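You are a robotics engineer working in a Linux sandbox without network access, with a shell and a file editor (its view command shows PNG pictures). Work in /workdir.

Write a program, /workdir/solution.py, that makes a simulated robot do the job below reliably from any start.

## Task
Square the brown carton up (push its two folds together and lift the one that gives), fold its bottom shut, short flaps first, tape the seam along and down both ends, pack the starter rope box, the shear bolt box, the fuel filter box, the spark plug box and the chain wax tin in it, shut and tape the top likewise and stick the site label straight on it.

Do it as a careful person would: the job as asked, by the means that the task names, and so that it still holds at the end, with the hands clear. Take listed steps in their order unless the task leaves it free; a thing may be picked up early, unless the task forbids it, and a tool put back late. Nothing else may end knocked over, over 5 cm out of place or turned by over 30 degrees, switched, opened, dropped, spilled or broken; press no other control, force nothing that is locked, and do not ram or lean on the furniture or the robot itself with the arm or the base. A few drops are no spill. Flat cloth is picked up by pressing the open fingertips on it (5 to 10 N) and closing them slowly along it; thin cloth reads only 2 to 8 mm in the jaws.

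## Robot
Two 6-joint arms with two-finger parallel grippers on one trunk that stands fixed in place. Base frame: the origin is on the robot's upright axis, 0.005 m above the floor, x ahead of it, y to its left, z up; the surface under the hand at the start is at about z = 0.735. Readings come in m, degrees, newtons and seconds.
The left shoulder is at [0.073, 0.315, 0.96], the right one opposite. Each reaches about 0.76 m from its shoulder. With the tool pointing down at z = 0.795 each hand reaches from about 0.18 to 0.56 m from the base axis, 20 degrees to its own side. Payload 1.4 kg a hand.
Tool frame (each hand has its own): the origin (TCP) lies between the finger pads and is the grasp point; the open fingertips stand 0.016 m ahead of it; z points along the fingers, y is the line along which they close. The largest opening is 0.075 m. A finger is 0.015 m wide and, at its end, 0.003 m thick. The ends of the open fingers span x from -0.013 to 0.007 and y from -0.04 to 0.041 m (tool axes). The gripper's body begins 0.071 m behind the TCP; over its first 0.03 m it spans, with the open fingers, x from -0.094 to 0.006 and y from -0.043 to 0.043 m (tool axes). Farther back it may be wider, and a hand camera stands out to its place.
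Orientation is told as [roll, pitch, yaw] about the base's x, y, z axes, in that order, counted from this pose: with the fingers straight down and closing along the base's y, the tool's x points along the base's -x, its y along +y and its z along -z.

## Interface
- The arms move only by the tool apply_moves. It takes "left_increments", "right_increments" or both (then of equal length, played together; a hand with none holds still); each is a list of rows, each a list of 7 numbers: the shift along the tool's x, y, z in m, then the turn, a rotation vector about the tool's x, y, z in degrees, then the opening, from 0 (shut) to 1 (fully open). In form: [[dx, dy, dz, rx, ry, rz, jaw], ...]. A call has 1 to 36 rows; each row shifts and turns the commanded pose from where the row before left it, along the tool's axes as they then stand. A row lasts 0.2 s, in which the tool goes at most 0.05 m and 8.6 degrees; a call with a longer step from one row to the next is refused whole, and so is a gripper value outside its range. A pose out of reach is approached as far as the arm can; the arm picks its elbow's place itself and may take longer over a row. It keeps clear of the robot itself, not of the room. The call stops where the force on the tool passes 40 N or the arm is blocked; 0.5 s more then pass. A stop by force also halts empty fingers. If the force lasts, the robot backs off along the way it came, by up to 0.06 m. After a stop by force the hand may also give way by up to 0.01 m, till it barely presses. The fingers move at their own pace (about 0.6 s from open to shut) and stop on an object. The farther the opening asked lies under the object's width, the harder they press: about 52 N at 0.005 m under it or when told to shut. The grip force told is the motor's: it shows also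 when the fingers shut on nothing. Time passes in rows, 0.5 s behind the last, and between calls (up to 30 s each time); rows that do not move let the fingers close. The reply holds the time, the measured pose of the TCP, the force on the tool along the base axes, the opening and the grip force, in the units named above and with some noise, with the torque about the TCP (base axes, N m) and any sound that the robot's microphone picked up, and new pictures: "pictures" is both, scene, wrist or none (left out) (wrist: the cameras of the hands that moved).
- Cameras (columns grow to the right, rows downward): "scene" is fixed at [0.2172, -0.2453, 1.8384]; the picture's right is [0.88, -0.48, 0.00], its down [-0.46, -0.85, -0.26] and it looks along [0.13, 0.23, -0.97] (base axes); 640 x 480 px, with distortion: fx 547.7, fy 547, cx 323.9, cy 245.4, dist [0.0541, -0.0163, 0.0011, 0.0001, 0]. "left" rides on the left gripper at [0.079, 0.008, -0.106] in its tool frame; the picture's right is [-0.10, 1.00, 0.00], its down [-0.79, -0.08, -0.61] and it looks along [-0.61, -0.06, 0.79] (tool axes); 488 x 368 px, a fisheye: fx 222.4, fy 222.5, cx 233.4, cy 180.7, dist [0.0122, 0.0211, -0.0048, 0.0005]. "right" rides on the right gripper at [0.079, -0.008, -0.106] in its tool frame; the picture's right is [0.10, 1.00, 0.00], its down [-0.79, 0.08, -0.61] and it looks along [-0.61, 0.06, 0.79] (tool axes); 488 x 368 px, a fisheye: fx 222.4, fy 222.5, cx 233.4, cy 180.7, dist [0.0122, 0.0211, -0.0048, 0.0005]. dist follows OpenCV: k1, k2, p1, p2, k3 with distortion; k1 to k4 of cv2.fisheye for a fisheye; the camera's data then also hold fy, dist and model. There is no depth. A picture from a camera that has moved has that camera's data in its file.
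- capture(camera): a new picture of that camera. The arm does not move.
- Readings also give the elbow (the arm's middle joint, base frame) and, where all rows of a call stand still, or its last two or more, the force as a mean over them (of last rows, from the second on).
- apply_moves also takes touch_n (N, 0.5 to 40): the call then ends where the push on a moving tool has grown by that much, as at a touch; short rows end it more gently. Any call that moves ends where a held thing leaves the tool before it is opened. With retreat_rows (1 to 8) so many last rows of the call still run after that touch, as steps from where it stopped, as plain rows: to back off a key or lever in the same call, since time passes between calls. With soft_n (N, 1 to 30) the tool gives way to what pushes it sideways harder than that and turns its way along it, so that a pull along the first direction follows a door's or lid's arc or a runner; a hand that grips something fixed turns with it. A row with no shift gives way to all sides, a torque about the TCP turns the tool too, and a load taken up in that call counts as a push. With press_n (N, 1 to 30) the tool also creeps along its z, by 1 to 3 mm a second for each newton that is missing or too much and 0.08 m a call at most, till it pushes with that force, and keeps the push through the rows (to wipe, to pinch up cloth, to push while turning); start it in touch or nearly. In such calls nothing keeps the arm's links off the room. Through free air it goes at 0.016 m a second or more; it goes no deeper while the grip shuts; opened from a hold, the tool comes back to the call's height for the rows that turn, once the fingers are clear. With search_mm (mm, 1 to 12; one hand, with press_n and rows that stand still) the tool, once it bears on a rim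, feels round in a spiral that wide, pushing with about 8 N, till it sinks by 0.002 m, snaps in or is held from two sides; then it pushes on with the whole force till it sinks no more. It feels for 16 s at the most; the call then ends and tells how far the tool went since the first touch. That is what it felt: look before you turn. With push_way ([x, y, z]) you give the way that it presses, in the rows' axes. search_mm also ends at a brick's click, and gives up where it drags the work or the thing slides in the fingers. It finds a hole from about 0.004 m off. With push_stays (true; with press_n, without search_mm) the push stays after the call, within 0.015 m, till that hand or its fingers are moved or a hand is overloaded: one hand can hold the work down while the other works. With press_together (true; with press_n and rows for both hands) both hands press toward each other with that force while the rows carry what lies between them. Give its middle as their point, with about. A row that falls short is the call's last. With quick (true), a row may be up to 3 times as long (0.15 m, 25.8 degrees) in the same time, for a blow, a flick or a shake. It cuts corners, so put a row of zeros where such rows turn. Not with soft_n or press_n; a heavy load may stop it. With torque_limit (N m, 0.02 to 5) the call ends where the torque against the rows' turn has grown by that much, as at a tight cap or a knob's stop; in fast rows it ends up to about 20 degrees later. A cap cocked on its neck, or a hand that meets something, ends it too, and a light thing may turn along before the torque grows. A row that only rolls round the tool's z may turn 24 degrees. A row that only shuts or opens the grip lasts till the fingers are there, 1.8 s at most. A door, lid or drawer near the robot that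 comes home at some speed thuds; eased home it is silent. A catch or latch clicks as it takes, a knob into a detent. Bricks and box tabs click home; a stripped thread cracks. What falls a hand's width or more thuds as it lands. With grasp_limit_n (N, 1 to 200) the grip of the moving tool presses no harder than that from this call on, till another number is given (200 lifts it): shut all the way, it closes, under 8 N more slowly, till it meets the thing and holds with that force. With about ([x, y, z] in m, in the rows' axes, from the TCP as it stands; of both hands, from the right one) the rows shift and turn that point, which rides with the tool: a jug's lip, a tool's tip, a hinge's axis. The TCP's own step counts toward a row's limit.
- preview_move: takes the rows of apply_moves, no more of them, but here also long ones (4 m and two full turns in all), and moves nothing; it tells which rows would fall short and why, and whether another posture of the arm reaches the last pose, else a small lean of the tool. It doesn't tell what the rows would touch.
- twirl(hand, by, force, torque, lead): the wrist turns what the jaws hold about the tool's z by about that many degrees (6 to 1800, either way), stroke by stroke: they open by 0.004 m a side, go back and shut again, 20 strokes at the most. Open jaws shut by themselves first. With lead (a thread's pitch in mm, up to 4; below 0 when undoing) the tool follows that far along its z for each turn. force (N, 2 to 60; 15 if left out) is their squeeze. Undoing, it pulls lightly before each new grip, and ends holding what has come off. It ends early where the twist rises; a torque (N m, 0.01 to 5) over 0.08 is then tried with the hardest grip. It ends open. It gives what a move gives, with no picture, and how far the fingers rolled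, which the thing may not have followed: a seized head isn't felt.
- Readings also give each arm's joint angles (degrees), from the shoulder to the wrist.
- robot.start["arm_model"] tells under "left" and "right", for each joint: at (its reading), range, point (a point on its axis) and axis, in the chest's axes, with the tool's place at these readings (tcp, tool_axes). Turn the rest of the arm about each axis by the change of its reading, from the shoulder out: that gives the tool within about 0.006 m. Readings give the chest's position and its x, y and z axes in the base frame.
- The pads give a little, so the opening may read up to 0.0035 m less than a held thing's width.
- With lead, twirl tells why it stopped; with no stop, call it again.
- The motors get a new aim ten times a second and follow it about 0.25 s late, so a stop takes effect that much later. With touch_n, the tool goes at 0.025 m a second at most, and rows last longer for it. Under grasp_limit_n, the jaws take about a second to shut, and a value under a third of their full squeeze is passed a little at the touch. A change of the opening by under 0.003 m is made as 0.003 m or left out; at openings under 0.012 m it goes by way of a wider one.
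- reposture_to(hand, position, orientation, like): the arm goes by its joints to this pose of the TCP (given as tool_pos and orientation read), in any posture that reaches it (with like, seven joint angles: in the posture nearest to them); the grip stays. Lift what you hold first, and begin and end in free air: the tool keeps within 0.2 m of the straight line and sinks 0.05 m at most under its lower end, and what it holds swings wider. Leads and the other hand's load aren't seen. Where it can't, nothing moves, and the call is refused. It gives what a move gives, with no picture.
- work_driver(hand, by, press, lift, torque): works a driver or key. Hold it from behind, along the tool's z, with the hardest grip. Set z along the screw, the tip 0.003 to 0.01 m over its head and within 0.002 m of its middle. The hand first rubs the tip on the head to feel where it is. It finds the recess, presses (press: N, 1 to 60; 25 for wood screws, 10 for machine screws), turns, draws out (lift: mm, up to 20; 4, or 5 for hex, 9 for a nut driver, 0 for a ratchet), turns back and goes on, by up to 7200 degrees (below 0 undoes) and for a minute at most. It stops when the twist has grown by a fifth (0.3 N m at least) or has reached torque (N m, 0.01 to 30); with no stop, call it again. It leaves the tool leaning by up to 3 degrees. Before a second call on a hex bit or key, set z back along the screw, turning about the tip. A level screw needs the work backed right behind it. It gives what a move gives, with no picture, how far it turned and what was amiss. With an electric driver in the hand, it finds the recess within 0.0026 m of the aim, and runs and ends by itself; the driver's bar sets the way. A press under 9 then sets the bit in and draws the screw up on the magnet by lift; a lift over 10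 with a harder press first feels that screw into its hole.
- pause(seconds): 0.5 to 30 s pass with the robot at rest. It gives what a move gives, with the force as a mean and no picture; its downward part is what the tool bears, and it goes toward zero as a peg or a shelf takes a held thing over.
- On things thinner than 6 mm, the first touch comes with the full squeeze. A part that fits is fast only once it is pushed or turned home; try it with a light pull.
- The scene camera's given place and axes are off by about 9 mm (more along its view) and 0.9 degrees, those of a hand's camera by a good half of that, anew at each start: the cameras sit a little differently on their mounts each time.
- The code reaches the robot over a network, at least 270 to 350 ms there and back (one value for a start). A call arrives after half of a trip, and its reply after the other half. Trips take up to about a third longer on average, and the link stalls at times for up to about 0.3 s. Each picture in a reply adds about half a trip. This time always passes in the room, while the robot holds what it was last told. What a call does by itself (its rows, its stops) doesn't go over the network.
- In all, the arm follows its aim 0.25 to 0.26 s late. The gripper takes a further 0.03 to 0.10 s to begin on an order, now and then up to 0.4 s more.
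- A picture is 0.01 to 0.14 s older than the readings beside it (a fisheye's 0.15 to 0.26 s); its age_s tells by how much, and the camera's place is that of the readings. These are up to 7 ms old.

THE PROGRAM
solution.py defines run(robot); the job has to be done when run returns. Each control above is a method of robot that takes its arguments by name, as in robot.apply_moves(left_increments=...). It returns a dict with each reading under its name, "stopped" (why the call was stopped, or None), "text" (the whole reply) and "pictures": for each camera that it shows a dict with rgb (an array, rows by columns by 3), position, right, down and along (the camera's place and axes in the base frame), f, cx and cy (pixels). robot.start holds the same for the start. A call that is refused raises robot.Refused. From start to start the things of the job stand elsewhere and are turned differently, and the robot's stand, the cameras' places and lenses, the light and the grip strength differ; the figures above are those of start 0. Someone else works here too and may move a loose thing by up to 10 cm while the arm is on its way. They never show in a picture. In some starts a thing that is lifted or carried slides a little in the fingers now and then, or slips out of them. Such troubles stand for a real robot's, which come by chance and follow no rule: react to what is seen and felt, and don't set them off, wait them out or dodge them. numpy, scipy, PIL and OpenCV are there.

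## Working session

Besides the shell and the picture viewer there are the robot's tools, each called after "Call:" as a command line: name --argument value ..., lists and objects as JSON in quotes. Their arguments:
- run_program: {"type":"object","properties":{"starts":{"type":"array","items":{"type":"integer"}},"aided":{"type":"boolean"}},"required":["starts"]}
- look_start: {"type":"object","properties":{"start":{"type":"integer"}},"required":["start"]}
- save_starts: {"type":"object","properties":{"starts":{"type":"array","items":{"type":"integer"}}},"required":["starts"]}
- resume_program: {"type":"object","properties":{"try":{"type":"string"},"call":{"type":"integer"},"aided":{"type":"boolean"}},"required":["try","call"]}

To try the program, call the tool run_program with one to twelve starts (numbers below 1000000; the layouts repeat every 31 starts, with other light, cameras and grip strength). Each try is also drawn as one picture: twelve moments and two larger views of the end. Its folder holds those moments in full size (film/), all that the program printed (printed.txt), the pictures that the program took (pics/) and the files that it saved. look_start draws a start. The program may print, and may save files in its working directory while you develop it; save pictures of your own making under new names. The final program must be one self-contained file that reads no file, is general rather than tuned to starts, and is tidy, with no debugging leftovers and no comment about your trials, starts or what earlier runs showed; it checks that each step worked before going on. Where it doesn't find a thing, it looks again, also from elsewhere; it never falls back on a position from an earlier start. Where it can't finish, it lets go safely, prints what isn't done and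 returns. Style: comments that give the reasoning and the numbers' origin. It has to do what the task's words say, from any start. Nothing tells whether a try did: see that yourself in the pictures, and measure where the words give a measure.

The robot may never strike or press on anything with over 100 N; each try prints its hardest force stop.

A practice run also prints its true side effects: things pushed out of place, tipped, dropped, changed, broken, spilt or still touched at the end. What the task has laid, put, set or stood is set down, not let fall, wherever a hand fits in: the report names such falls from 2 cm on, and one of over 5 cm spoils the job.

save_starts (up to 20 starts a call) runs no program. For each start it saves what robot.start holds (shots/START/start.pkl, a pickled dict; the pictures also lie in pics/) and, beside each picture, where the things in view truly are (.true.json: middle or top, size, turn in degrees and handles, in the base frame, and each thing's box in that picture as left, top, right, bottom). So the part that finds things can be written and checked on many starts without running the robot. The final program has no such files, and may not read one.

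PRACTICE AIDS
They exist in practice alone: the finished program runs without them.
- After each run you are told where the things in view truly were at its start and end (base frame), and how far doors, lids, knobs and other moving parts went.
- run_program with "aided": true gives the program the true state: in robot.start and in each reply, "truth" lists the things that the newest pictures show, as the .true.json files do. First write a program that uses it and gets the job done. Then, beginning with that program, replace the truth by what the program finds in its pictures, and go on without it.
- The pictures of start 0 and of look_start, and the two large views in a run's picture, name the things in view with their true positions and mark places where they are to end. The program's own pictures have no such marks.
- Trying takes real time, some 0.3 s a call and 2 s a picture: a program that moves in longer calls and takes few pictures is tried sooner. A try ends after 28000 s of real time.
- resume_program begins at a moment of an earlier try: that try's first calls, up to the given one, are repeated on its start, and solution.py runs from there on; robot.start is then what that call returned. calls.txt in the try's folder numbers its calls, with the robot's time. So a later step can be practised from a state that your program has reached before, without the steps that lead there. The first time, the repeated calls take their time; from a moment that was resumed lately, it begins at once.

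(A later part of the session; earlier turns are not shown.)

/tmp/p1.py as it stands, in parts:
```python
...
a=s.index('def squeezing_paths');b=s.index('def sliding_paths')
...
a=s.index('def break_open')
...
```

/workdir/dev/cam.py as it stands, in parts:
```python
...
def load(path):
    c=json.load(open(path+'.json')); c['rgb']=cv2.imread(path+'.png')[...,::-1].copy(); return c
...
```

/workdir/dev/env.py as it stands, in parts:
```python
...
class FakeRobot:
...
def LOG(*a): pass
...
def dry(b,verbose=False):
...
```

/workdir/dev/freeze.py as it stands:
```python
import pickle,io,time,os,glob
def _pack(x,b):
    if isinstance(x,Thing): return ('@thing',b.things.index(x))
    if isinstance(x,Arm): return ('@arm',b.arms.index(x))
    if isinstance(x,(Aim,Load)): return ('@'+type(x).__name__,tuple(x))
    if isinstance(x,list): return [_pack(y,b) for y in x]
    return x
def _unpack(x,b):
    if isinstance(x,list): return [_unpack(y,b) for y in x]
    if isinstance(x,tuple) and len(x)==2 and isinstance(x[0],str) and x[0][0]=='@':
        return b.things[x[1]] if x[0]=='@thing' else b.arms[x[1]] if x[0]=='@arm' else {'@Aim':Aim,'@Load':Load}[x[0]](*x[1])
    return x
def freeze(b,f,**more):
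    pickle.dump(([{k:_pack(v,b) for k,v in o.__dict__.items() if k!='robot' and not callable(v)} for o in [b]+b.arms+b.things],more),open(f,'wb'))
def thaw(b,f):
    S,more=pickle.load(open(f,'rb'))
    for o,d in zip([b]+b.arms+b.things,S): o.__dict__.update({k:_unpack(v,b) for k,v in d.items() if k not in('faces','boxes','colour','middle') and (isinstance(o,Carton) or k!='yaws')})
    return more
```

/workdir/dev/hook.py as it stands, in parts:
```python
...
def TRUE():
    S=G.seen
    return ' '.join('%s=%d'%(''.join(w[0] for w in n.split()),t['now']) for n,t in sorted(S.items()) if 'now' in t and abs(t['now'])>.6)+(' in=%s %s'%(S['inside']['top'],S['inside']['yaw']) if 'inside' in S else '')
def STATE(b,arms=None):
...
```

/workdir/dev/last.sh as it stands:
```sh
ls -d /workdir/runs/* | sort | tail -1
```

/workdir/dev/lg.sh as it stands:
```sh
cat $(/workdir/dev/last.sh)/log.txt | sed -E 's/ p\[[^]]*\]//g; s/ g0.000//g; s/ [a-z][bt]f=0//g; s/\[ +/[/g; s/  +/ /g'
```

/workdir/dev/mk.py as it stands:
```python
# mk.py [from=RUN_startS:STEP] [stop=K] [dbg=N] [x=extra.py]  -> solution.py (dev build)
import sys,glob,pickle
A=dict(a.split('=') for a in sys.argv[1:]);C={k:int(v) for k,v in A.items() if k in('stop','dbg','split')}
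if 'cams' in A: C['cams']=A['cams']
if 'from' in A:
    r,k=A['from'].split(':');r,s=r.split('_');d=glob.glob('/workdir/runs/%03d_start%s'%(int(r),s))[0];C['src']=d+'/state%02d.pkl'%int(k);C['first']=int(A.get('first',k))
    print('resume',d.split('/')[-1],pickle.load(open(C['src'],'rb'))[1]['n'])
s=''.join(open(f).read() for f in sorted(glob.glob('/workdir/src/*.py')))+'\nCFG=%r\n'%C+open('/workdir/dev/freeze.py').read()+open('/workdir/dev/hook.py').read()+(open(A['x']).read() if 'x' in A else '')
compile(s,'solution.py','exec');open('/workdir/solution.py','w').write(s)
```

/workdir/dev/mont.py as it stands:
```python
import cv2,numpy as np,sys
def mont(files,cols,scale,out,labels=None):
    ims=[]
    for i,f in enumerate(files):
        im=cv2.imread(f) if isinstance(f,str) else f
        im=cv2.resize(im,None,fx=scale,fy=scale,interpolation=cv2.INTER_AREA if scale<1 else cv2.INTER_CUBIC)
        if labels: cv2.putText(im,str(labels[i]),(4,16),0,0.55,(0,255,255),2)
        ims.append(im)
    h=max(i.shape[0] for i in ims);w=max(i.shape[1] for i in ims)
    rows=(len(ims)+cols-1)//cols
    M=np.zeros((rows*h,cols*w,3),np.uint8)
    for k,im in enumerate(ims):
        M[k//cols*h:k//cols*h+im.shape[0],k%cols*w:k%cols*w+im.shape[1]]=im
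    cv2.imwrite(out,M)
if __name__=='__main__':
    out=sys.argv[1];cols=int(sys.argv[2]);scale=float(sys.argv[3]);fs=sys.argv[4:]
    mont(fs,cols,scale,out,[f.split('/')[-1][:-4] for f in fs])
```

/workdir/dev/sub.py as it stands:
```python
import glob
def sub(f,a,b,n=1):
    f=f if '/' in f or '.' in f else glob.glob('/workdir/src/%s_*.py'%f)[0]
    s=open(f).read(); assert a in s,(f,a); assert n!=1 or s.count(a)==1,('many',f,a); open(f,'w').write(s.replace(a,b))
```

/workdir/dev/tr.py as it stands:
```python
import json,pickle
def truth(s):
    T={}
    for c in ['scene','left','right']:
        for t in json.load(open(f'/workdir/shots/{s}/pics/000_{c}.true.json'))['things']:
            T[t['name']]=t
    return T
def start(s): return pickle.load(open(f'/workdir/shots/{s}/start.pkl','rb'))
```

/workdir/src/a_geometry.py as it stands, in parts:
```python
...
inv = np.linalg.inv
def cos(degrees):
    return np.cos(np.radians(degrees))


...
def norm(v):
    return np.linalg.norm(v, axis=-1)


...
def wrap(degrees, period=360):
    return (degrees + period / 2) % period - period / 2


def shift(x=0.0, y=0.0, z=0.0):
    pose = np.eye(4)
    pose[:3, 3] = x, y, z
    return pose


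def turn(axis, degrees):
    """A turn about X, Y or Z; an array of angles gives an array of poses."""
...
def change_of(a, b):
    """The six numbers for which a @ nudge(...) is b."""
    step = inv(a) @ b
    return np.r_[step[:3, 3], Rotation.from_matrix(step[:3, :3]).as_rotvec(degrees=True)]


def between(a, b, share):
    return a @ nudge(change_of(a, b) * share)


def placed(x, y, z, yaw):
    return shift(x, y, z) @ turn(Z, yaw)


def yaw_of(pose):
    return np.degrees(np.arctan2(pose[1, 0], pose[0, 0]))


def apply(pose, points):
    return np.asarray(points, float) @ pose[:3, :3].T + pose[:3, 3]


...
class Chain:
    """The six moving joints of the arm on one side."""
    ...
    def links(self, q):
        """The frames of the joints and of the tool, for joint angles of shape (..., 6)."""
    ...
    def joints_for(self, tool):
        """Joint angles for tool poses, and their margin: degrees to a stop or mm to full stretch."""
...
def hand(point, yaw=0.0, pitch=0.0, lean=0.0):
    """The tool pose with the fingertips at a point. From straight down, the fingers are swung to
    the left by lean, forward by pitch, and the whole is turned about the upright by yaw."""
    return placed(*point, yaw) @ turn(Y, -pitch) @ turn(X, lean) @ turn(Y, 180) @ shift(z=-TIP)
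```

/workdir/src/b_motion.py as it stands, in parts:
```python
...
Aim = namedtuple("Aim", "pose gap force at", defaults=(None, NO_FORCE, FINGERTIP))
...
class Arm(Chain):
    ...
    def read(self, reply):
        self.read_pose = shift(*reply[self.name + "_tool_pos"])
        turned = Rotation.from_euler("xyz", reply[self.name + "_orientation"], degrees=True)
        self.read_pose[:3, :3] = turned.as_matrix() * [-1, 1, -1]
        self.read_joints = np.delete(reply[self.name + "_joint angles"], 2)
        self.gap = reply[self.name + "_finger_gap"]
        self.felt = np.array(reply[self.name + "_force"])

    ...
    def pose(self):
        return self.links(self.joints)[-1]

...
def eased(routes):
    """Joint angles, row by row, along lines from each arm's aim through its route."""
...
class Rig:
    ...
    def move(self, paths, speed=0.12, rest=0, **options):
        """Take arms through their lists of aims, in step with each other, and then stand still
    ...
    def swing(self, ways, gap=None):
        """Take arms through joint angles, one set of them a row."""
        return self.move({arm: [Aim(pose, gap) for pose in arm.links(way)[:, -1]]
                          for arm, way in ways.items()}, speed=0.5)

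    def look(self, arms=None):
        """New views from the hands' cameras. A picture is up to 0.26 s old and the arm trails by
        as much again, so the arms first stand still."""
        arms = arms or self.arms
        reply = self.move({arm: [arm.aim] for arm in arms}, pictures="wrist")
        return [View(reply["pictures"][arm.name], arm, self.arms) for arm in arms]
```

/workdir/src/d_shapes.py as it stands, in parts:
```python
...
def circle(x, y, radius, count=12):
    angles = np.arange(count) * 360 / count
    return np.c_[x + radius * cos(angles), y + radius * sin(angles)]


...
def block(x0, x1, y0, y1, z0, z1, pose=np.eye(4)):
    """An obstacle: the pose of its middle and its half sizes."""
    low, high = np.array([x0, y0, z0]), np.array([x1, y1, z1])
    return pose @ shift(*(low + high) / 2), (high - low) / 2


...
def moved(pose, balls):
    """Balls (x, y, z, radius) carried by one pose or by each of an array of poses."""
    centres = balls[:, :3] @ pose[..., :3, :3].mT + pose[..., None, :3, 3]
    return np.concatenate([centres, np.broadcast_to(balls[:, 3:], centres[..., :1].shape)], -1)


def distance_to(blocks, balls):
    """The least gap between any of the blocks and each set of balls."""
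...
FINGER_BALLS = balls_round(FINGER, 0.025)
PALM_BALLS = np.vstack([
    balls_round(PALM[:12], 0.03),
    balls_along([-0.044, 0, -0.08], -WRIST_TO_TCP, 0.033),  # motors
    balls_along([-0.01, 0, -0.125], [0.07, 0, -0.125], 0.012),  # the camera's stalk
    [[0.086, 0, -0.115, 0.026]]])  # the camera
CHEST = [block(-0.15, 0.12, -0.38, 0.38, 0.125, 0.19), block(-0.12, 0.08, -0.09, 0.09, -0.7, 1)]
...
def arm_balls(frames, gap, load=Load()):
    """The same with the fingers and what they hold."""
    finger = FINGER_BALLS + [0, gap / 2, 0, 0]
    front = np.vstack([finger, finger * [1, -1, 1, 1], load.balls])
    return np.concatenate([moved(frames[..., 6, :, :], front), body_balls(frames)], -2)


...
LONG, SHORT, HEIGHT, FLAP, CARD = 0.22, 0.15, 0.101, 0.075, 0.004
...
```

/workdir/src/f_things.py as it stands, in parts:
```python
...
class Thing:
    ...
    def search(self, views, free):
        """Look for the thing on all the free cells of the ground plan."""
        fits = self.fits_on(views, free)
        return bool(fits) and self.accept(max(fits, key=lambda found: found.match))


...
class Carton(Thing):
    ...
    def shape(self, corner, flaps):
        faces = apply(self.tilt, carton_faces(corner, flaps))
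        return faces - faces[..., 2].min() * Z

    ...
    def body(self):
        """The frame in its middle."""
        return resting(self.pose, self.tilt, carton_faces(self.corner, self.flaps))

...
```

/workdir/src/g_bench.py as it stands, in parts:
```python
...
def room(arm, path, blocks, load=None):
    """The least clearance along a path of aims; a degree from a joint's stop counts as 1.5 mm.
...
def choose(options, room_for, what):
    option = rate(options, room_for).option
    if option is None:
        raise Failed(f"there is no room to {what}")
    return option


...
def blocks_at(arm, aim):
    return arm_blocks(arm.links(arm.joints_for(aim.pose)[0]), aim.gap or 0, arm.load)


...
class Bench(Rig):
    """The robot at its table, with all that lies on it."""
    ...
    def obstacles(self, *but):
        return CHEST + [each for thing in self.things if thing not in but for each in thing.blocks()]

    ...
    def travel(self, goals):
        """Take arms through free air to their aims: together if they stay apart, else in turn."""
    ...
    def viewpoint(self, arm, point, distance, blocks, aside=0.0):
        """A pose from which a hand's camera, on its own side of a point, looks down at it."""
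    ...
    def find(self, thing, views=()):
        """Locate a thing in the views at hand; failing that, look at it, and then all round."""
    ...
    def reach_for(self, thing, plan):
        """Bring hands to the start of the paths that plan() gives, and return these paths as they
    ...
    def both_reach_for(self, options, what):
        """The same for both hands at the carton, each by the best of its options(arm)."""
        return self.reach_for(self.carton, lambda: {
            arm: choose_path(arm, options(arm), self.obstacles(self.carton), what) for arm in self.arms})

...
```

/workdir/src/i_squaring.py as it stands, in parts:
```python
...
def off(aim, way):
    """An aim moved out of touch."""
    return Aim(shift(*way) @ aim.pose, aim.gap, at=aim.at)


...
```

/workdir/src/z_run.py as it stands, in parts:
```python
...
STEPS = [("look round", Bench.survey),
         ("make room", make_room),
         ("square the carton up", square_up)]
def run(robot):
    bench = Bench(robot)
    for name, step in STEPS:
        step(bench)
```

View /workdir/v/a.png

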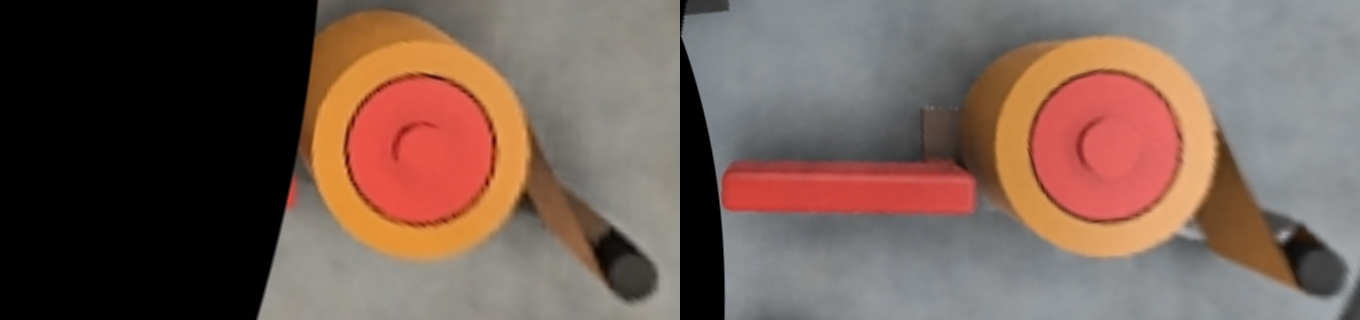

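View /workdir/v/sign.png

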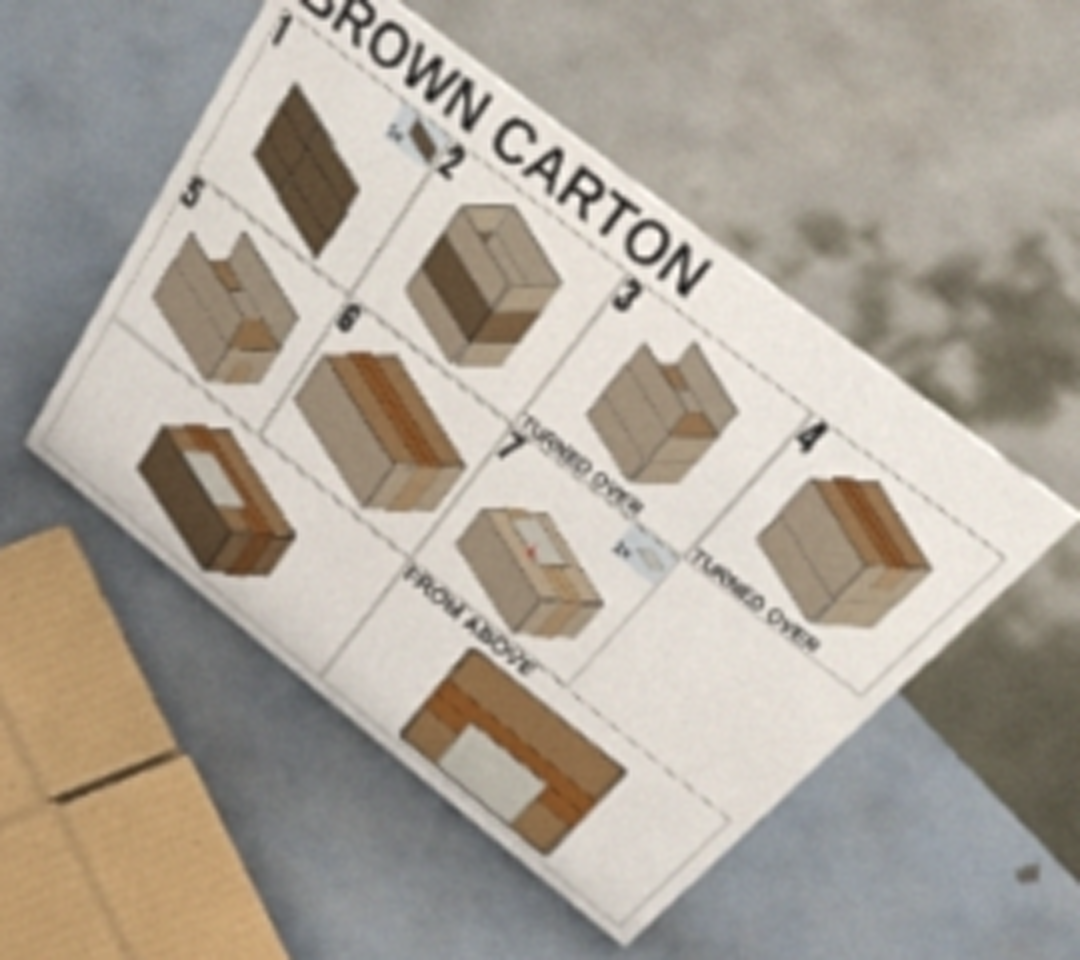

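```bash
cd /workdir && cat > src/j_handling.py <<'E'


# ---------------------------------------------------------------- tipping and turning the carton

def ahead(pose):
    """A pose turned by quarter turns until its x points most nearly away from the robot."""
    return pose @ turn(Z, -90 * round(yaw_of(pose) / 90))


def tipping_paths(carton, goal, arm):
    """Two fingertips hold the carton by its side walls, nearer than its middle, so that its own
    weight swings it over. It rolls as if on its far edge, which is meanwhile carried to the goal."""
    start = ahead(carton.pose)
    far, wide, high = apply(inv(start) @ carton.pose, carton.faces).max((0, 1))
    middle = carton.body[2, 3]
    wide -= SHORT / 2 * abs(cos(carton.corner)) * (wide > LONG / 2)
    for first, lean in itertools.product((60, 70, 80), (45, 38, 55)):
        def at(angle, lift, force, out=0.0):
            edge = shift(z=lift) @ between(start @ shift(far), goal @ shift(-middle),
                                           np.interp(angle, [8, 65], [0, 1]))
            tip = apply(turn(Y, angle), [-far - 0.03, arm.side * (wide + 0.002 + out), middle])
            return Aim(edge @ hand(tip, 0, first - min(angle, 75), -arm.side * lean), 0,
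                       -arm.side * force * edge[:3, 1] + 0.5 * Z * (lift > 0))
        yield (first - 60) / 5000 + abs(lean - 45) / 4000, [
            at(0, 0.07, 0, 0.05), at(0, 0, 0, 0.02), at(0, 0, 0), at(0, 0, 5),
            *(at(angle, 0.02, 5) for angle in np.linspace(8, 72, 7)),
            at(78, 0.002, 5), at(90, -0.001, 5), at(90, -0.001, 0), at(90, 0, 0, 0.03),
            at(90, 0.04, 0, 0.06)]


def tip_over(bench, goal):
    """Roll the carton a quarter turn away from the robot."""
    carton = bench.carton
    bench.move(bench.both_reach_for(lambda arm: tipping_paths(carton, goal, arm), "tip the carton"),
               speed=0.08)
    carton.tilt = turn(Y, 90) @ inv(ahead(carton.pose)) @ carton.pose @ carton.tilt
    carton.pose = goal
    if abs(carton.tilt[2, 2]) > 0.5:  # it stands: its ends are renamed so that +z is up
        if carton.tilt[2, 2] < 0:
            carton.tilt, carton.flaps = carton.tilt @ turn(Y, 180), np.roll(carton.flaps, 4)
            carton.corner = 180 - carton.corner
        carton.pose, carton.tilt = goal @ carton.tilt, np.eye(4)
    bench.find(carton)


def turning_paths(top, goal, arm):
    """One hand pinches an upright long flap and takes the carton's top to the goal."""
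    for side, along, back, pitch in itertools.product((1, -1), (0, 0.03, -0.03), (0, 180), (25, 10, 40)):
        grasp = hand([along, side * (SHORT + CARD) / 2, 0.04], back, pitch)
        carry = [Aim(between(top, goal, share) @ shift(z=0.004) @ grasp, 0) for share in np.linspace(0, 1, 7)]
        yield abs(along) / 20 + abs(pitch - 25) / 1e4, [
            Aim(top @ shift(z=0.09) @ grasp, 0.04), Aim(top @ grasp, 0.04), *carry,
            Aim(goal @ grasp, 0), *[Aim(goal @ grasp, 0.04)] * 3, Aim(goal @ shift(z=0.08) @ grasp, 0.04)]


def turn_to(bench, goal):
    """Bring the standing carton to a pose by one of its long flaps."""
    carton = bench.carton

    def plan():
        blocks = bench.obstacles(carton)
        options = [(cost + abs(wrap(yaw_of(goal) + half - yaw_of(carton.pose))) / 1e4, (arm, path))
                   for arm in bench.arms for half in (0, 180) for cost, path in
                   turning_paths(carton.top, goal @ placed(0, 0, carton.top[2, 3], half), arm)]
        arm, path = choose(options, lambda option: room(*option, blocks), "turn the carton")
        bench.stand_by(bench.other(arm), [each for aim in path for each in blocks_at(arm, aim)])
        return {arm: path}

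    (arm, path), = bench.reach_for(carton, plan).items()
    bench.move({arm: path[:2]}, speed=0.08)
    bench.move({arm: [path[1]._replace(gap=0)]}, grasp_limit_n=30)
    LOG('gap', arm.name, arm.gap)
    bench.move({arm: path[2:]}, speed=0.08)
    carton.pose = path[-2].pose @ inv(path[1].pose) @ carton.pose
    bench.find(carton, bench.look())


# ---------------------------------------------------------------- folding the flaps

def on_flap(top, arm, half, angle, force, pitch, yaw, out=0.0):
    """A fingertip 55 mm up the outer face of the flap on an arm's side, pushing square to it."""
    flap = top @ shift(y=arm.side * half) @ turn(X, arm.side * angle)
    tip = apply(flap, [0, arm.side * (CARD + out + 0.0075 * abs(cos(pitch + angle))), 0.054])
    return Aim(hand(tip, yaw_of(top) - arm.side * yaw, pitch), 0, -arm.side * force * flap[:3, 1])


def short_flap_paths(top, arm):
    """Bent right down into the carton, the short flaps spring back to level. The hands lean out
    so far that they clear each other."""
    for yaw in (88, 80):
        def at(angle, force, out=0.0):
            pitch = np.interp(angle, [30, 90, 140, 170], [40, 32, 22, 10])
            return on_flap(top @ shift(z=-CARD), arm, LONG / 2, angle, force, pitch, yaw, out)
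        yield (88 - yaw) / 2000, [
            off(at(0, 0, 0.06), 0.05 * Z), at(0, 0, 0.02), at(0, 0),
            *(at(angle, min(1 + angle / 12, 4.5)) for angle in range(10, 171, 20)),
            at(150, 1), at(125, 0), at(100, 0), at(75, 0), at(40, 0, 0.03), at(0, 0, 0.03)]


def long_flap_paths(top, arm):
    for yaw in (75, 90, 60):
        def at(angle, force, out=0.0):
            return on_flap(top, arm, SHORT / 2, angle, force, np.interp(angle, [45, 80], [40, 48]), yaw, out)
        yield abs(yaw - 75) / 5000, [
            off(at(0, 0, 0.06), 0.05 * Z), at(0, 0, 0.02), at(0, 0),
            *(at(angle, min(2 + angle / 6, 8)) for angle in range(10, 91, 10)), at(90, 10),
            at(75, 2), at(55, 0), at(40, 0, 0.03), at(0, 0, 0.05)]


def fold_short_flaps(bench):
    carton = bench.carton
    bench.move(bench.both_reach_for(lambda arm: short_flap_paths(ahead(carton.top), arm),
                                    "fold the short flaps"), speed=0.06)
    carton.flaps[[1, 3]] = 90
    bench.find(carton, bench.look())


def fold_long_flaps(bench):
    carton = bench.carton
    bench.move(bench.both_reach_for(lambda arm: long_flap_paths(ahead(carton.top), arm),
                                    "fold the long flaps"), speed=0.05)
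    carton.flaps[[0, 2]] = 48
    bench.find(carton, bench.look())
E
python3 - <<'E'
import sys;sys.path.insert(0,'/workdir/dev')
from sub import sub
sub('f','''    def blocks(self):
        if self.pose is None:
            return []
        return [block(-length''','''    @property
    def top(self):
        """The frame between the hinges of the standing carton's upper long flaps."""
        return self.body @ shift(z=HEIGHT / 2)

    def blocks(self):
        if self.pose is None:
            return []
        return [block(-length''')
sub('g','''    def other_arm(self, arm, aim=None):
        """The other arm as obstacles: where it is, or at an aim."""
        other = self.arms[arm is self.left]
        return blocks_at(other, aim or other.aim)
''','''    def other(self, arm):
        return self.arms[arm is self.left]

    def other_arm(self, arm, aim=None):
        """The other arm as obstacles: where it is, or at an aim."""
        return blocks_at(self.other(arm), aim or self.other(arm).aim)
''')
sub('g','''    def seen_in(''','''    def stand_by(self, arm, keep_out):
        """Take an arm out of the other one's way, to where it sees the carton."""
        blocks = self.obstacles() + keep_out + self.other_arm(arm)
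        self.travel({arm: self.viewpoint(arm, self.carton.body[:3, 3], 0.36, blocks, 15)})

    def seen_in(''')
sub('z','''square_up)]''','''square_up),
         ("tip", lambda b: tip_over(b, placed(.38, -.1, 0, -5))),
         ("short", fold_short_flaps),
         ("turn", lambda b: turn_to(b, placed(.38, -.12, 0, 10))),
         ("long", fold_long_flaps)]''')
E
cat >> dev/env.py <<'E'
def state(run,k):
    d=glob.glob('/workdir/runs/%03d_start%s'%tuple(map(int,run.split('_'))))[0];b=Bench(FakeRobot(0));thaw(b,d+('/state%02d.pkl'%k if k!='f' else '/fail.pkl'));return b
def watch(b):
    "dry bench that prints the least distance between the arms in two-handed moves"
    m=b.move
    def mv(paths,speed=.12,**k):
        if speed<.2 and max(map(len,paths.values()))>1:
            P={a:paths.get(a,[a.aim]) for a in b.arms};n=max(map(len,P.values()));d=[]
            for i in range(n):
                l,r=(P[a][min(i,len(P[a])-1)] for a in b.arms);A,B=(arm_balls(a.links(a.joints_for(x.pose)[0]),x.gap or 0,a.load) for a,x in zip(b.arms,(l,r)))
                d.append((norm(A[:,None,:3]-B[:,:3])-A[:,3:]-B[:,3]).min())
            if min(d)<.03: print('   arms apart',np.round(np.array(d)*1e3).astype(int))
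        return m(paths,speed,**k)
    b.move=mv;return b
E
cat > /tmp/t4.py <<'E'
exec(open('/workdir/dev/env.py').read())
b=watch(dry(state(sys.argv[1],int(sys.argv[2]))))
for n,f in STEPS[int(sys.argv[2]):]:
    t=time.time();f(b);print(n,b.rows,round(time.time()-t,1),b.carton.pose[:2,3],yaw_of(b.carton.pose).round())
E
python3 /tmp/t4.py 46_6 3
```

```text
tip 98 0.4 [ 0.38 -0.1 ] -95.0
   arms apart [301 221 181 160 119  74  43  23  10   8  11  17  11   8  14  37 141 241]
short 173 0.2 [ 0.38 -0.1 ] -95.0
turn 251 0.2 [ 0.38 -0.12] -170.0
   arms apart [222 142 102  82  61  41  22  10   8   7   9   4   4   8   9  68 202]
long 326 0.2 [ 0.38 -0.12] -170.0
```

```bash
cd /workdir && python3 - <<'E'
import sys;sys.path.insert(0,'/workdir/dev')
from sub import sub
sub('j','[40, 32, 22, 10]','[40, 36, 23, 10]')
sub('j','[40, 48]','[40, 50]')
sub('dev/hook.py',"if 'now' in t and abs(t['now'])>.6)+(' in=%s %s'%(S['inside']['top'],S['inside']['yaw']) if 'inside' in S else '')","if 'now' in t and abs(t['now'])>2 and n not in('back wall','right wall'))+''.join(' %s=%s %d'%(n[:5],S[n]['centre'][:2],S[n]['yaw']) for n in ('brown carton',) if n in S)")
E
python3 /tmp/t4.py 46_6 3; python3 dev/mk.py from=46_6:3 split=3
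```

```text
tip 98 0.4 [ 0.38 -0.1 ] -95.0
   arms apart [301 221 181 160 119  79  54  38  18  12  12  17  12  12  26  49 144 241]
short 174 0.2 [ 0.38 -0.1 ] -95.0
turn 252 0.2 [ 0.38 -0.12] -170.0
   arms apart [222 142 102  82  61  41  22  11  11  13  15  11  11  14  11  68 202]
long 327 0.2 [ 0.38 -0.12] -170.0
resume 046_start6 71
```

Call:
resume_program --try "046_start6" --call 71 --aided true

```text
start 6: the program ran to its end; ended at 190 s after 8 calls; force stops 0; side effects: sp carton right is still touched; sp carton left is still touched; picture: runs/047_start6/film.png
truly, at the start (base frame, m): brown carton middle [0.339, -0.128, 0.748], turned -89.0 degrees; starter rope box middle [0.447, 0.28, 0.758], turned 78.0 degrees; brown carton inside top [0.294, -0.128, 0.825], turned -89.0 degrees; shear bolt box middle [0.419, 0.166, 0.761], turned -9.0 degrees; fuel filter box middle [0.389, 0.079, 0.765], turned -55.0 degrees; spark plug box middle [0.301, 0.1, 0.759], turned -90.0 degrees; chain wax tin middle [0.166, -0.647, 0.764], turned -74.0 degrees; site label middle [0.542, -0.002, 0.821], turned -105.0 degrees; brown carton back wall middle [0.341, -0.277, 0.757], turned to 178.0 degrees (shut 90.0, open 0.0); brown carton back top flap middle [0.429, -0.276, 0.757], turned to 0.0 degrees (shut 90.0, open 0.0); brown carton back bottom flap middle [0.252, -0.278, 0.757], turned to 0.0 degrees (shut 90.0, open 0.0); brown carton front top flap middle [0.428, -0.127, 0.748], turned to 0.0 degrees (shut 90.0, open 0.0); brown carton left wall middle [0.339, -0.092, 0.754], turned to 2.0 degrees (shut 90.0, open 0.0); brown carton front bottom flap middle [0.25, -0.129, 0.748], turned to 0.0 degrees (shut 90.0, open 0.0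); brown carton left top flap middle [0.423, -0.092, 0.754], turned to 0.0 degrees (shut 90.0, open 0.0); brown carton left bottom flap middle [0.254, -0.093, 0.754], turned to 0.0 degrees (shut 90.0, open 0.0)
truly, at the end (base frame, m): brown carton middle [0.344, -0.201, 0.748], turned -96.0 degrees; starter rope box middle [0.447, 0.28, 0.758], turned 78.0 degrees; shear bolt box middle [0.419, 0.166, 0.761], turned -9.0 degrees; fuel filter box middle [0.41, 0.371, 0.765], turned 12.0 degrees; spark plug box middle [0.531, 0.137, 0.759], turned -18.0 degrees; site label middle [0.542, -0.002, 0.821], turned -105.0 degrees; brown carton left wall middle [0.354, -0.093, 0.825], turned to 87.1 degrees (shut 90.0, open 0.0); brown carton right wall middle [0.332, -0.316, 0.825], turned to 87.1 degrees (shut 90.0, open 0.0); brown carton right bottom flap middle [0.248, -0.308, 0.825], turned to -0.1 degrees (shut 90.0, open 0.0); brown carton left bottom flap middle [0.27, -0.084, 0.825], turned to -1.2 degrees (shut 90.0, open 0.0); brown carton left top flap middle [0.439, -0.102, 0.825], turned to -0.1 degrees (shut 90.0, open 0.0); brown carton right top flap middle [0.417, -0.325, 0.825], turned to -0.1 degrees (shut 90.0, open 0.0); brown carton back wall middle [0.343, -0.208, 0.901], turned to 92.9 degrees (shut 90.0, open 0.0); brown carton back bottom flap middle [0.255, -0.2, 0.902], turned to -0.0 degrees (shut 90.0, open 0.0); brown carton front bottom flap middle [0.255, -0.192, 0.749], turned to 1.1 degrees (shut 90.0, open 0.0); brown carton back top flap middle [0.431, -0.217, 0.902], turned to -0.1 degrees (shut 90.0, open 0.0)
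truly, parts that move: brown carton back wall turns from 90 (shut) to 0 (open) degrees: 178 at the start, 45 to 178 on the way, 92.9 at the end; brown carton back top flap turns from 90 (shut) to 0 (open) degrees: 0 at the start, -0.1 to 0 on the way, -0.1 at the end; brown carton back bottom flap turns from 90 (shut) to 0 (open) degrees: 0 at the start, 0 to 0 on the way, -0 at the end; brown carton front top flap turns from 90 (shut) to 0 (open) degrees: 0 at the start, 0 to 0 on the way, 0 at the end; brown carton left wall turns from 90 (shut) to 0 (open) degrees: 2 at the start, 2 to 135 on the way, 87.1 at the end; brown carton front bottom flap turns from 90 (shut) to 0 (open) degrees: 0 at the start, 0 to 1.1 on the way, 1.1 at the end; brown carton left top flap turns from 90 (shut) to 0 (open) degrees: 0 at the start, -0.1 to 0 on the way, -0.1 at the end; brown carton left bottom flap turns from 90 (shut) to 0 (open) degrees: 0 at the start, -1.3 to 0 on the way, -1.2 at the end
FAIL a move ended early (out of reach)
```

```bash
cd /workdir && dev/lg.sh
```

```text
== 3 tip #71 t=0
 fit #73 carton [0.338 -0.215] [-94 82 -1 -1 1 1] m0.80 1212 d[1 -2 0] lw=84 brown=[0.344, -0.206] -94
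 > 3/16 #75 t=185 |l e[0 1 -1] 0d F[0 2 2] g0 |r e[0 0 -2] 0d F[0 -2 -2] g0 lw=84 brown=[0.345, -0.206] -94
 !! #76 {'right hand out of reach, approached as far as the arm can': "row 3 (row 3: the arm would meet the robot's body; short by 0.02 m and 2.0 degrees)"} |l e[-2 -17 -60] 15d F[-1 5 -3] g0 |r e[-4 -19 -65] 18d F[1 -6 -1] g0
 FAILED #78 a move ended early (out of reach)
move:305 <- _mv:1743 <- tip_over:1581 <- <lambda>:1678 <- run:1773
 > fail #79 t=190 |l e[-2 -3 2] 1d F[-1 0 2] g0 |r e[-1 2 0] 1d F[0 -1 -1] g0 lw=87 brown=[0.344, -0.201] -96
```

```bash
cd /workdir && cat > dev/x_self.py <<'E'
def extra(b):
    rng=np.random.default_rng(1);a=b.right;out=[]
    home=hand([.45,-.25,.2],20,30,0);b.swing(eased({a:[a.joints_for(home)[0]],b.left:[[-70,10,90,70,90,0]]}),gap=0);home=shift(z=-.74)@a.command
    while len(out)<450:
        T=hand([rng.uniform(.1,.36),rng.uniform(-.55,.15),rng.uniform(0,.35)],rng.uniform(-50,110),rng.uniform(-10,80),rng.uniform(-30,55))
        P=np.array([between(home,T,s) for s in np.r_[0,np.linspace(.25,1,36)]]);q,m=a.joints_for(P)
        if m.min()<2: continue
        r=b.robot.preview_move(right_increments=[[*change_of(x,y).tolist(),0] for x,y in zip(P,P[1:])]);out.append((P[1:],r['text']))
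    pickle.dump(out,open('self.pkl','wb'))
E
python3 dev/mk.py stop=0 x=dev/x_self.py
```

```text
(no output)
```

Call:
run_program --starts '[6]' --aided true

```text
start 6: the program ran to its end; ended at 157 s after 451 calls; force stops 0; side effects: none; picture: runs/048_start6/film.png
truly, at the start (base frame, m): brown carton middle [0.339, -0.128, 0.748], turned -89.0 degrees; starter rope box middle [0.447, 0.28, 0.758], turned 78.0 degrees; brown carton inside top [0.294, -0.128, 0.825], turned -89.0 degrees; shear bolt box middle [0.419, 0.166, 0.761], turned -9.0 degrees; fuel filter box middle [0.389, 0.079, 0.765], turned -55.0 degrees; spark plug box middle [0.301, 0.1, 0.759], turned -90.0 degrees; chain wax tin middle [0.166, -0.647, 0.764], turned -74.0 degrees; site label middle [0.542, -0.002, 0.821], turned -105.0 degrees; brown carton back wall middle [0.341, -0.277, 0.757], turned to 178.0 degrees (shut 90.0, open 0.0); brown carton back top flap middle [0.429, -0.276, 0.757], turned to 0.0 degrees (shut 90.0, open 0.0); brown carton back bottom flap middle [0.252, -0.278, 0.757], turned to 0.0 degrees (shut 90.0, open 0.0); brown carton front top flap middle [0.428, -0.127, 0.748], turned to 0.0 degrees (shut 90.0, open 0.0); brown carton left wall middle [0.339, -0.092, 0.754], turned to 2.0 degrees (shut 90.0, open 0.0); brown carton front bottom flap middle [0.25, -0.129, 0.748], turned to 0.0 degrees (shut 90.0, open 0.0); brown carton left top flap middle [0.423, -0.092, 0.754], turned to 0.0 degrees (shut 90.0, open 0.0); brown carton left bottom flap middle [0.254, -0.093, 0.754], turned to 0.0 degrees (shut 90.0, open 0.0)
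truly, at the end (base frame, m): brown carton middle [0.339, -0.128, 0.748], turned -89.0 degrees; starter rope box middle [0.447, 0.28, 0.758], turned 78.0 degrees; brown carton inside top [0.294, -0.128, 0.825], turned -89.0 degrees; shear bolt box middle [0.419, 0.166, 0.761], turned -9.0 degrees; fuel filter box middle [0.389, 0.079, 0.765], turned -55.0 degrees; spark plug box middle [0.301, 0.1, 0.759], turned -90.0 degrees; chain wax tin middle [0.166, -0.647, 0.764], turned -74.0 degrees; site label middle [0.542, -0.002, 0.821], turned -105.0 degrees; brown carton back top flap middle [0.429, -0.276, 0.757], turned to 0.0 degrees (shut 90.0, open 0.0); brown carton back wall middle [0.341, -0.277, 0.757], turned to 178.0 degrees (shut 90.0, open 0.0); brown carton front top flap middle [0.428, -0.127, 0.748], turned to 0.0 degrees (shut 90.0, open 0.0); brown carton left top flap middle [0.423, -0.092, 0.754], turned to 0.0 degrees (shut 90.0, open 0.0); brown carton back bottom flap middle [0.252, -0.278, 0.757], turned to 0.0 degrees (shut 90.0, open 0.0); brown carton left wall middle [0.339, -0.092, 0.754], turned to 2.0 degrees (shut 90.0, open 0.0); brown carton front bottom flap middle [0.25, -0.129, 0.748], turned to 0.0 degrees (shut 90.0, open 0.0); leaflet middle [0.734, -0.322, 0.879], turned -106.0 degrees
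truly, parts that move: brown carton back wall turns from 90 (shut) to 0 (open) degrees: 178 at the start, 178 to 178 on the way, 178 at the end; brown carton back top flap turns from 90 (shut) to 0 (open) degrees: 0 at the start, 0 to 0 on the way, 0 at the end; brown carton back bottom flap turns from 90 (shut) to 0 (open) degrees: 0 at the start, 0 to 0 on the way, 0 at the end; brown carton front top flap turns from 90 (shut) to 0 (open) degrees: 0 at the start, 0 to 0 on the way, 0 at the end; brown carton left wall turns from 90 (shut) to 0 (open) degrees: 2 at the start, 2 to 2 on the way, 2 at the end; brown carton front bottom flap turns from 90 (shut) to 0 (open) degrees: 0 at the start, 0 to 0 on the way, 0 at the end; brown carton left top flap turns from 90 (shut) to 0 (open) degrees: 0 at the start, 0 to 0 on the way, 0 at the end; brown carton left bottom flap turns from 90 (shut) to 0 (open) degrees: 0 at the start, 0 to 0 on the way, 0 at the end
```

```bash
cd /workdir && dev/lg.sh; python3 -c "
import pickle,glob
o=pickle.load(open(glob.glob('runs/048*/self.pkl')[0],'rb'))
for P,t in o[:5]: print(t[:420]);print()"
```

```text
== END #1 t=3
every row is in reach

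every row is in reach

every row is in reach

every row is in reach

every row is in reach
```

```bash
cd /workdir && cat > /tmp/t5.py <<'E'
exec(open('/workdir/dev/env.py').read());import re,collections
o=pickle.load(open(glob.glob('runs/048*/self.pkl')[0],'rb'))
print(collections.Counter(re.sub(r'[\d.]+','#',t)[:110] for P,t in o).most_common(6))
a=Chain(-1,.74);B=[];F=[]
for P,t in o:
    m=re.search(r'rows? (\d+)',t);k=int(m[1])-1 if m else 36;q=a.joints_for(P)[0];F+=list(q[:k])
    if m: B.append(q[k])
B=np.array(B);F=np.array(F);pickle.dump((B,F),open('/tmp/BF.pkl','wb'))
def cl(q): return distance_to(CHEST,arm_balls(a.links(q),0))
print(len(B),np.percentile(cl(F),[0,1,5]))
for q in sorted(B,key=lambda q:-cl(q))[:30]: print(q.round(),round(cl(q),3),a.links(q)[4,:3,3],apply(a.links(q)[6],[.086,0,-.115]))
E
python3 /tmp/t5.py
```

```text
[('every row is in reach', 341), ("right hand would fall short: row #, # (row #: the arm would meet the robot's body; short by # m and # degrees;", 11), ("right hand would fall short: row #, #, #, #, #, #, # (row #: the arm would meet the robot's body; short by # m", 9), ("right hand would fall short: row #, #, #, #, #, #, #, # (row #: the arm would meet the robot's body; short by ", 9), ("right hand would fall short: row # (row #: the arm would meet the robot's body; short by # m and # degrees; no", 9), ("right hand would fall short: row #, #, #, # (row #: the arm would meet the robot's body; short by # m and # de", 8)]
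109 [-0.099 -0.039 -0.   ]
[-47.  30. 122.  61.  82. -74.] 0.075 [ 0.251 -0.502  0.198] [ 0.12  -0.533  0.16 ]
[  -0.   28.  128.   76.   69. -104.] 0.051 [ 0.3   -0.301  0.21 ] [ 0.246 -0.399  0.127]
[ 22. -36. 139.  50.  71.  -6.] 0.05 [ 0.199 -0.243  0.372] [ 0.112 -0.274  0.266]
[-36. -31. 140.  47. 112.   3.] 0.043 [ 0.193 -0.397  0.357] [ 0.105 -0.35   0.259]
[ 59.  23. 142. -33. 118.  28.] 0.042 [ 0.213 -0.043  0.193] [ 0.176 -0.046  0.058]
[-14.  -5. 165. -22.  86.  -7.] 0.041 [ 0.24  -0.346  0.218] [ 0.178 -0.342  0.092]
[ 15. -44. 142.  44.  83.  -6.] 0.041 [ 0.189 -0.266  0.378] [ 0.124 -0.291  0.257]
[ 57.  21. 138. -31.  78.  14.] 0.039 [ 0.232 -0.037  0.211] [ 0.172 -0.051  0.085]
[-28. -26. 139.  53.  64. -14.] 0.039 [ 0.212 -0.381  0.344] [ 0.114 -0.336  0.255]
[ 14.   1. 139.  62.  66. -67.] 0.039 [ 0.254 -0.253  0.267] [ 0.194 -0.357  0.197]
[ -57.   18.  122.   82.   72. -105.] 0.039 [ 0.2   -0.515  0.268] [ 0.095 -0.545  0.18 ]
[ 52.   1. 157. -34. 115.  22.] 0.036 [ 0.203 -0.116  0.237] [ 0.177 -0.112  0.1  ]
[  8. -33. 139.  61.  45. -32.] 0.036 [ 0.202 -0.28   0.361] [ 0.119 -0.304  0.252]
[ 37. -47. 143.  41.  65.  -9.] 0.035 [ 0.161 -0.223  0.379] [ 0.114 -0.255  0.251]
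[-44.  -5. 153.  34.  67. -68.] 0.034 [ 0.184 -0.421  0.233] [ 0.083 -0.449  0.14 ]
[ 60.  14. 141. -17. 100.   5.] 0.033 [ 0.204 -0.046  0.225] [ 0.173 -0.097  0.099]
[  4.  -1. 159. -10.  65.  -0.] 0.032 [ 0.262 -0.286  0.217] [ 0.176 -0.271  0.108]
[ 57.  16. 128.  11. 130.  52.] 0.032 [ 0.231 -0.033  0.244] [ 0.177 -0.031  0.115]
[ 37. -28. 143.  45. 105.  -4.] 0.031 [ 0.196 -0.198  0.336] [ 0.125 -0.279  0.247]
[ 64.  19. 135. -15. 141.  35.] 0.031 [ 0.196 -0.016  0.217] [ 0.179 -0.033  0.079]
[ 48.  -1. 147.  -1. 128.  30.] 0.031 [ 0.223 -0.12   0.251] [ 0.177 -0.142  0.121]
[ -7.  11. 147.  44.  40. -77.] 0.031 [ 0.247 -0.322  0.206] [ 0.169 -0.356  0.096]
[ 47. -22. 167. -22. 136.  24.] 0.03 [ 0.178 -0.172  0.259] [ 0.176 -0.175  0.119]
[-47.   1. 144.  38.  41. -65.] 0.03 [ 0.202 -0.454  0.244] [ 0.132 -0.434  0.125]
[ 20.  -9. 159.  -8.  97.  22.] 0.029 [ 0.246 -0.231  0.24 ] [ 0.175 -0.212  0.121]
[ -5. -33. 140.  56.  46. -29.] 0.029 [ 0.208 -0.313  0.355] [ 0.122 -0.314  0.245]
[ 54.  -4. 157. -33. 111.  19.] 0.028 [ 0.194 -0.114  0.256] [ 0.174 -0.107  0.118]
[ 61.  25. 145. -42. 125.  30.] 0.024 [ 0.203 -0.044  0.183] [ 0.179 -0.037  0.046]
[ 30. -66. 153.  59.  90. -48.] 0.024 [ 0.113 -0.269  0.337] [ 0.123 -0.375  0.245]
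[ 10. -35. 144.  44.  68. -15.] 0.023 [ 0.211 -0.273  0.349] [ 0.13  -0.3    0.238]
```

```bash
cd /workdir && cat > /tmp/t6.py <<'E'
exec(open('/workdir/dev/env.py').read())
B,F=pickle.load(open('/tmp/BF.pkl','rb'));a=Chain(-1,.74)
def seg(p,A,Bq): d=Bq-A;t=np.clip(((p-A)*d).sum(-1)/(d*d).sum(-1),0,1);return norm(p-A-t[:,None]*d)
def feats(q):
    f=a.links(q);c=f[:,6,:3,:3]@[.086,0,-.115]+f[:,6,:3,3];cb=np.c_[c,0*c[:,0]][:,None]
    return np.c_[seg(c,f[:,1,:3,3],f[:,2,:3,3]),seg(c,f[:,2,:3,3],f[:,3,:3,3]),distance_to(CHEST[:1],cb),distance_to(CHEST[1:],cb),distance_to(CHEST,moved(f[:,6],np.vstack([PALM_BALLS[:-9],FINGER_BALLS])))],c
fb,cb=feats(B);ff,cf=feats(F)
print(np.percentile(ff,[0,.1,.5,1,2],axis=0))
im=np.full((500,1400,3),255,np.uint8)
for f,c,col in((ff,cf,(0,170,0)),(fb,cb,(0,0,255))):
    for x,p in zip(f,c):
        cv2.circle(im,(int(x[0]*2000),int(500-x[2]*2000)),2,col,-1) if x[0]<.22 else 0
        if x[0]>.09 and p[0]<.25: cv2.circle(im,(int(470+p[0]*1500),int(500-p[2]*1200)),2,col,-1);cv2.circle(im,(int(950+p[0]*1500),int(100-p[1]*700)),2,col,-1)
cv2.imwrite('v/a.png',im)
k=(fb[:,0]>.09)&(fb[:,2]>.07);print(np.c_[B[k].round(),fb[k]])
E
python3 /tmp/t6.py
```

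```text
[[ 0.055  0.1   -0.032 -0.059 -0.085]
 [ 0.061  0.12  -0.026 -0.043 -0.054]
 [ 0.069  0.132 -0.009 -0.016 -0.014]
 [ 0.076  0.138  0.001  0.003  0.004]
 [ 0.086  0.146  0.014  0.029  0.021]]
[[  -0.      28.     128.      76.      69.    -104.       0.215    0.197    0.127    0.351    0.051]
 [  57.      31.     149.     -74.      52.      -2.       0.325    0.177    0.109    0.112    0.029]
 [ -57.      18.     122.      82.      72.    -105.       0.231    0.195    0.165    0.455    0.039]
 [  66.      15.     151.     -50.     125.      10.       0.281    0.182    0.075    0.099    0.027]
 [ -47.      30.     122.      61.      82.     -74.       0.227    0.188    0.153    0.445    0.075]
 [  64.      20.     150.     -58.     103.       7.       0.302    0.181    0.081    0.098    0.031]
 [  64.      19.     135.     -15.     141.      35.       0.307    0.196    0.075    0.099    0.047]
 [  59.      44.     147.     -83.      92.      -4.       0.351    0.18     0.163    0.136    0.051]
 [ -18.      -7.     142.      75.      88.    -112.       0.201    0.183    0.12     0.396    0.014]
 [  68.      44.     134.     -64.     142.      32.       0.405    0.194    0.147    0.116    0.033]
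 [  65.      48.     129.     -65.     120.      29.       0.414    0.19     0.153    0.114    0.055]
 [  14.       1.     139.      62.      66.     -67.       0.132    0.198    0.074    0.291    0.039]
 [  61.      25.     145.     -42.     125.      30.       0.32     0.192    0.099    0.099    0.05 ]
 [  59.      23.     142.     -33.     118.      28.       0.306    0.19     0.087    0.096    0.06 ]
 [  61.      26.     160.     -80.      72.      -7.       0.292    0.181    0.098    0.104    0.017]]
```

View /workdir/v/a.png

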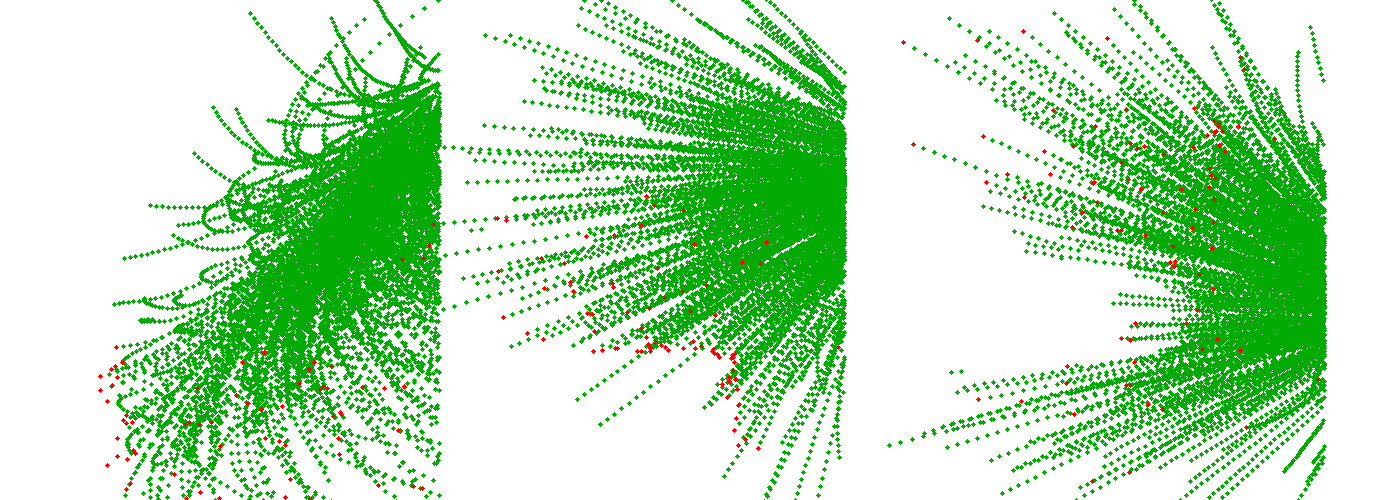

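```bash
cd /workdir && cat > /tmp/t7.py <<'E'
exec(open('/workdir/dev/env.py').read())
from scipy.optimize import differential_evolution
B,F=pickle.load(open('/tmp/BF.pkl','rb'));a=Chain(-1,.74)
ends=np.r_[np.flatnonzero(norm(np.diff(F,axis=0))>14),len(F)-1];F=F[np.r_[ends,ends-2]]
q=np.vstack([B,F]);f=a.links(q);balls=arm_balls(f,0);nb=len(B)
hand_b=moved(inv(f[:,1])@f[:,6],PALM_BALLS)
keep=np.r_[0:len(FINGER_BALLS)*2:9,len(FINGER_BALLS)*2:balls.shape[1]];balls=balls[:,keep]
def cl(p):
    bl=[block(-.15,p[0],-p[1],p[1],p[2],p[3]),block(-.12,p[4],-p[5],p[5],-.7,p[6]),block(0,p[7],-.3-p[8],-.3+p[8],0.1,.25)]
    return np.array([distance_to([x],balls) for x in bl]+[distance_to([block(-.03,p[9],-p[10],p[10],0,.264)],hand_b)])
def loss(p): c=cl(p).min(0);return np.minimum(np.maximum(c[:nb],0),.02).sum()*3+np.minimum(np.maximum(-c[nb:],0),.02).sum()
p=np.array([.15,.38,.03,.1,.12,.1,.1,.1,.04,.04,.03]);best=loss(p);rng=np.random.default_rng(0)
for i in range(2500):
    c=p+rng.normal(0,.01,11)*(rng.random(11)<.25)*rng.choice([.3,1,4]);l=loss(c)
    if l<best: p,best=c,l
print(p,best);C=cl(p);c=C.min(0);print(np.sort(c[:nb])[::-1][:12],np.sort(c[nb:])[:12],np.bincount(C[:,:nb].argmin(0)))
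for i in np.argsort(-c[:nb])[:6]: print(q[i].round(),C[:,i],f[i,3,:3,3],f[i,6,:3,3])
E
python3 /tmp/t7.py
```

```text
[ 0.156  0.393  0.125  0.103 -0.049  0.069  0.191 -0.065  0.012  0.347 -0.033] 0.18836476521097728
[0.012 0.009 0.008 0.004 0.004 0.004 0.003 0.003 0.002 0.002 0.002 0.001] [-0.002 -0.001 -0.001 -0.001 -0.001 -0.    -0.     0.     0.     0.     0.     0.   ] [25  1  0 83]
[ 50. -25. 168. -12.  71.  50.] [0.024 0.095 0.151 0.012] [ 0.127 -0.221  0.299] [ 0.156 -0.054  0.132]
[ 41. -21. 164.  -1.  72.  29.] [0.024 0.147 0.155 0.009] [ 0.151 -0.222  0.306] [ 0.186 -0.098  0.104]
[ 48. -19. 162.  25. 100. -37.] [0.011 0.201 0.175 0.008] [ 0.146 -0.203  0.309] [ 0.195 -0.229  0.073]
[ 17. -44. 159.  25.  88.  23.] [0.059 0.202 0.135 0.004] [ 0.14  -0.276  0.359] [ 0.25  -0.219  0.149]
[ 28. -17. 159.  26.  74. -28.] [0.024 0.226 0.172 0.004] [ 0.184 -0.233  0.317] [ 0.183 -0.203  0.075]
[-14.  -5. 165. -22.  86.  -7.] [0.013 0.322 0.204 0.004] [ 0.192 -0.334  0.273] [ 0.318 -0.358  0.065]
```

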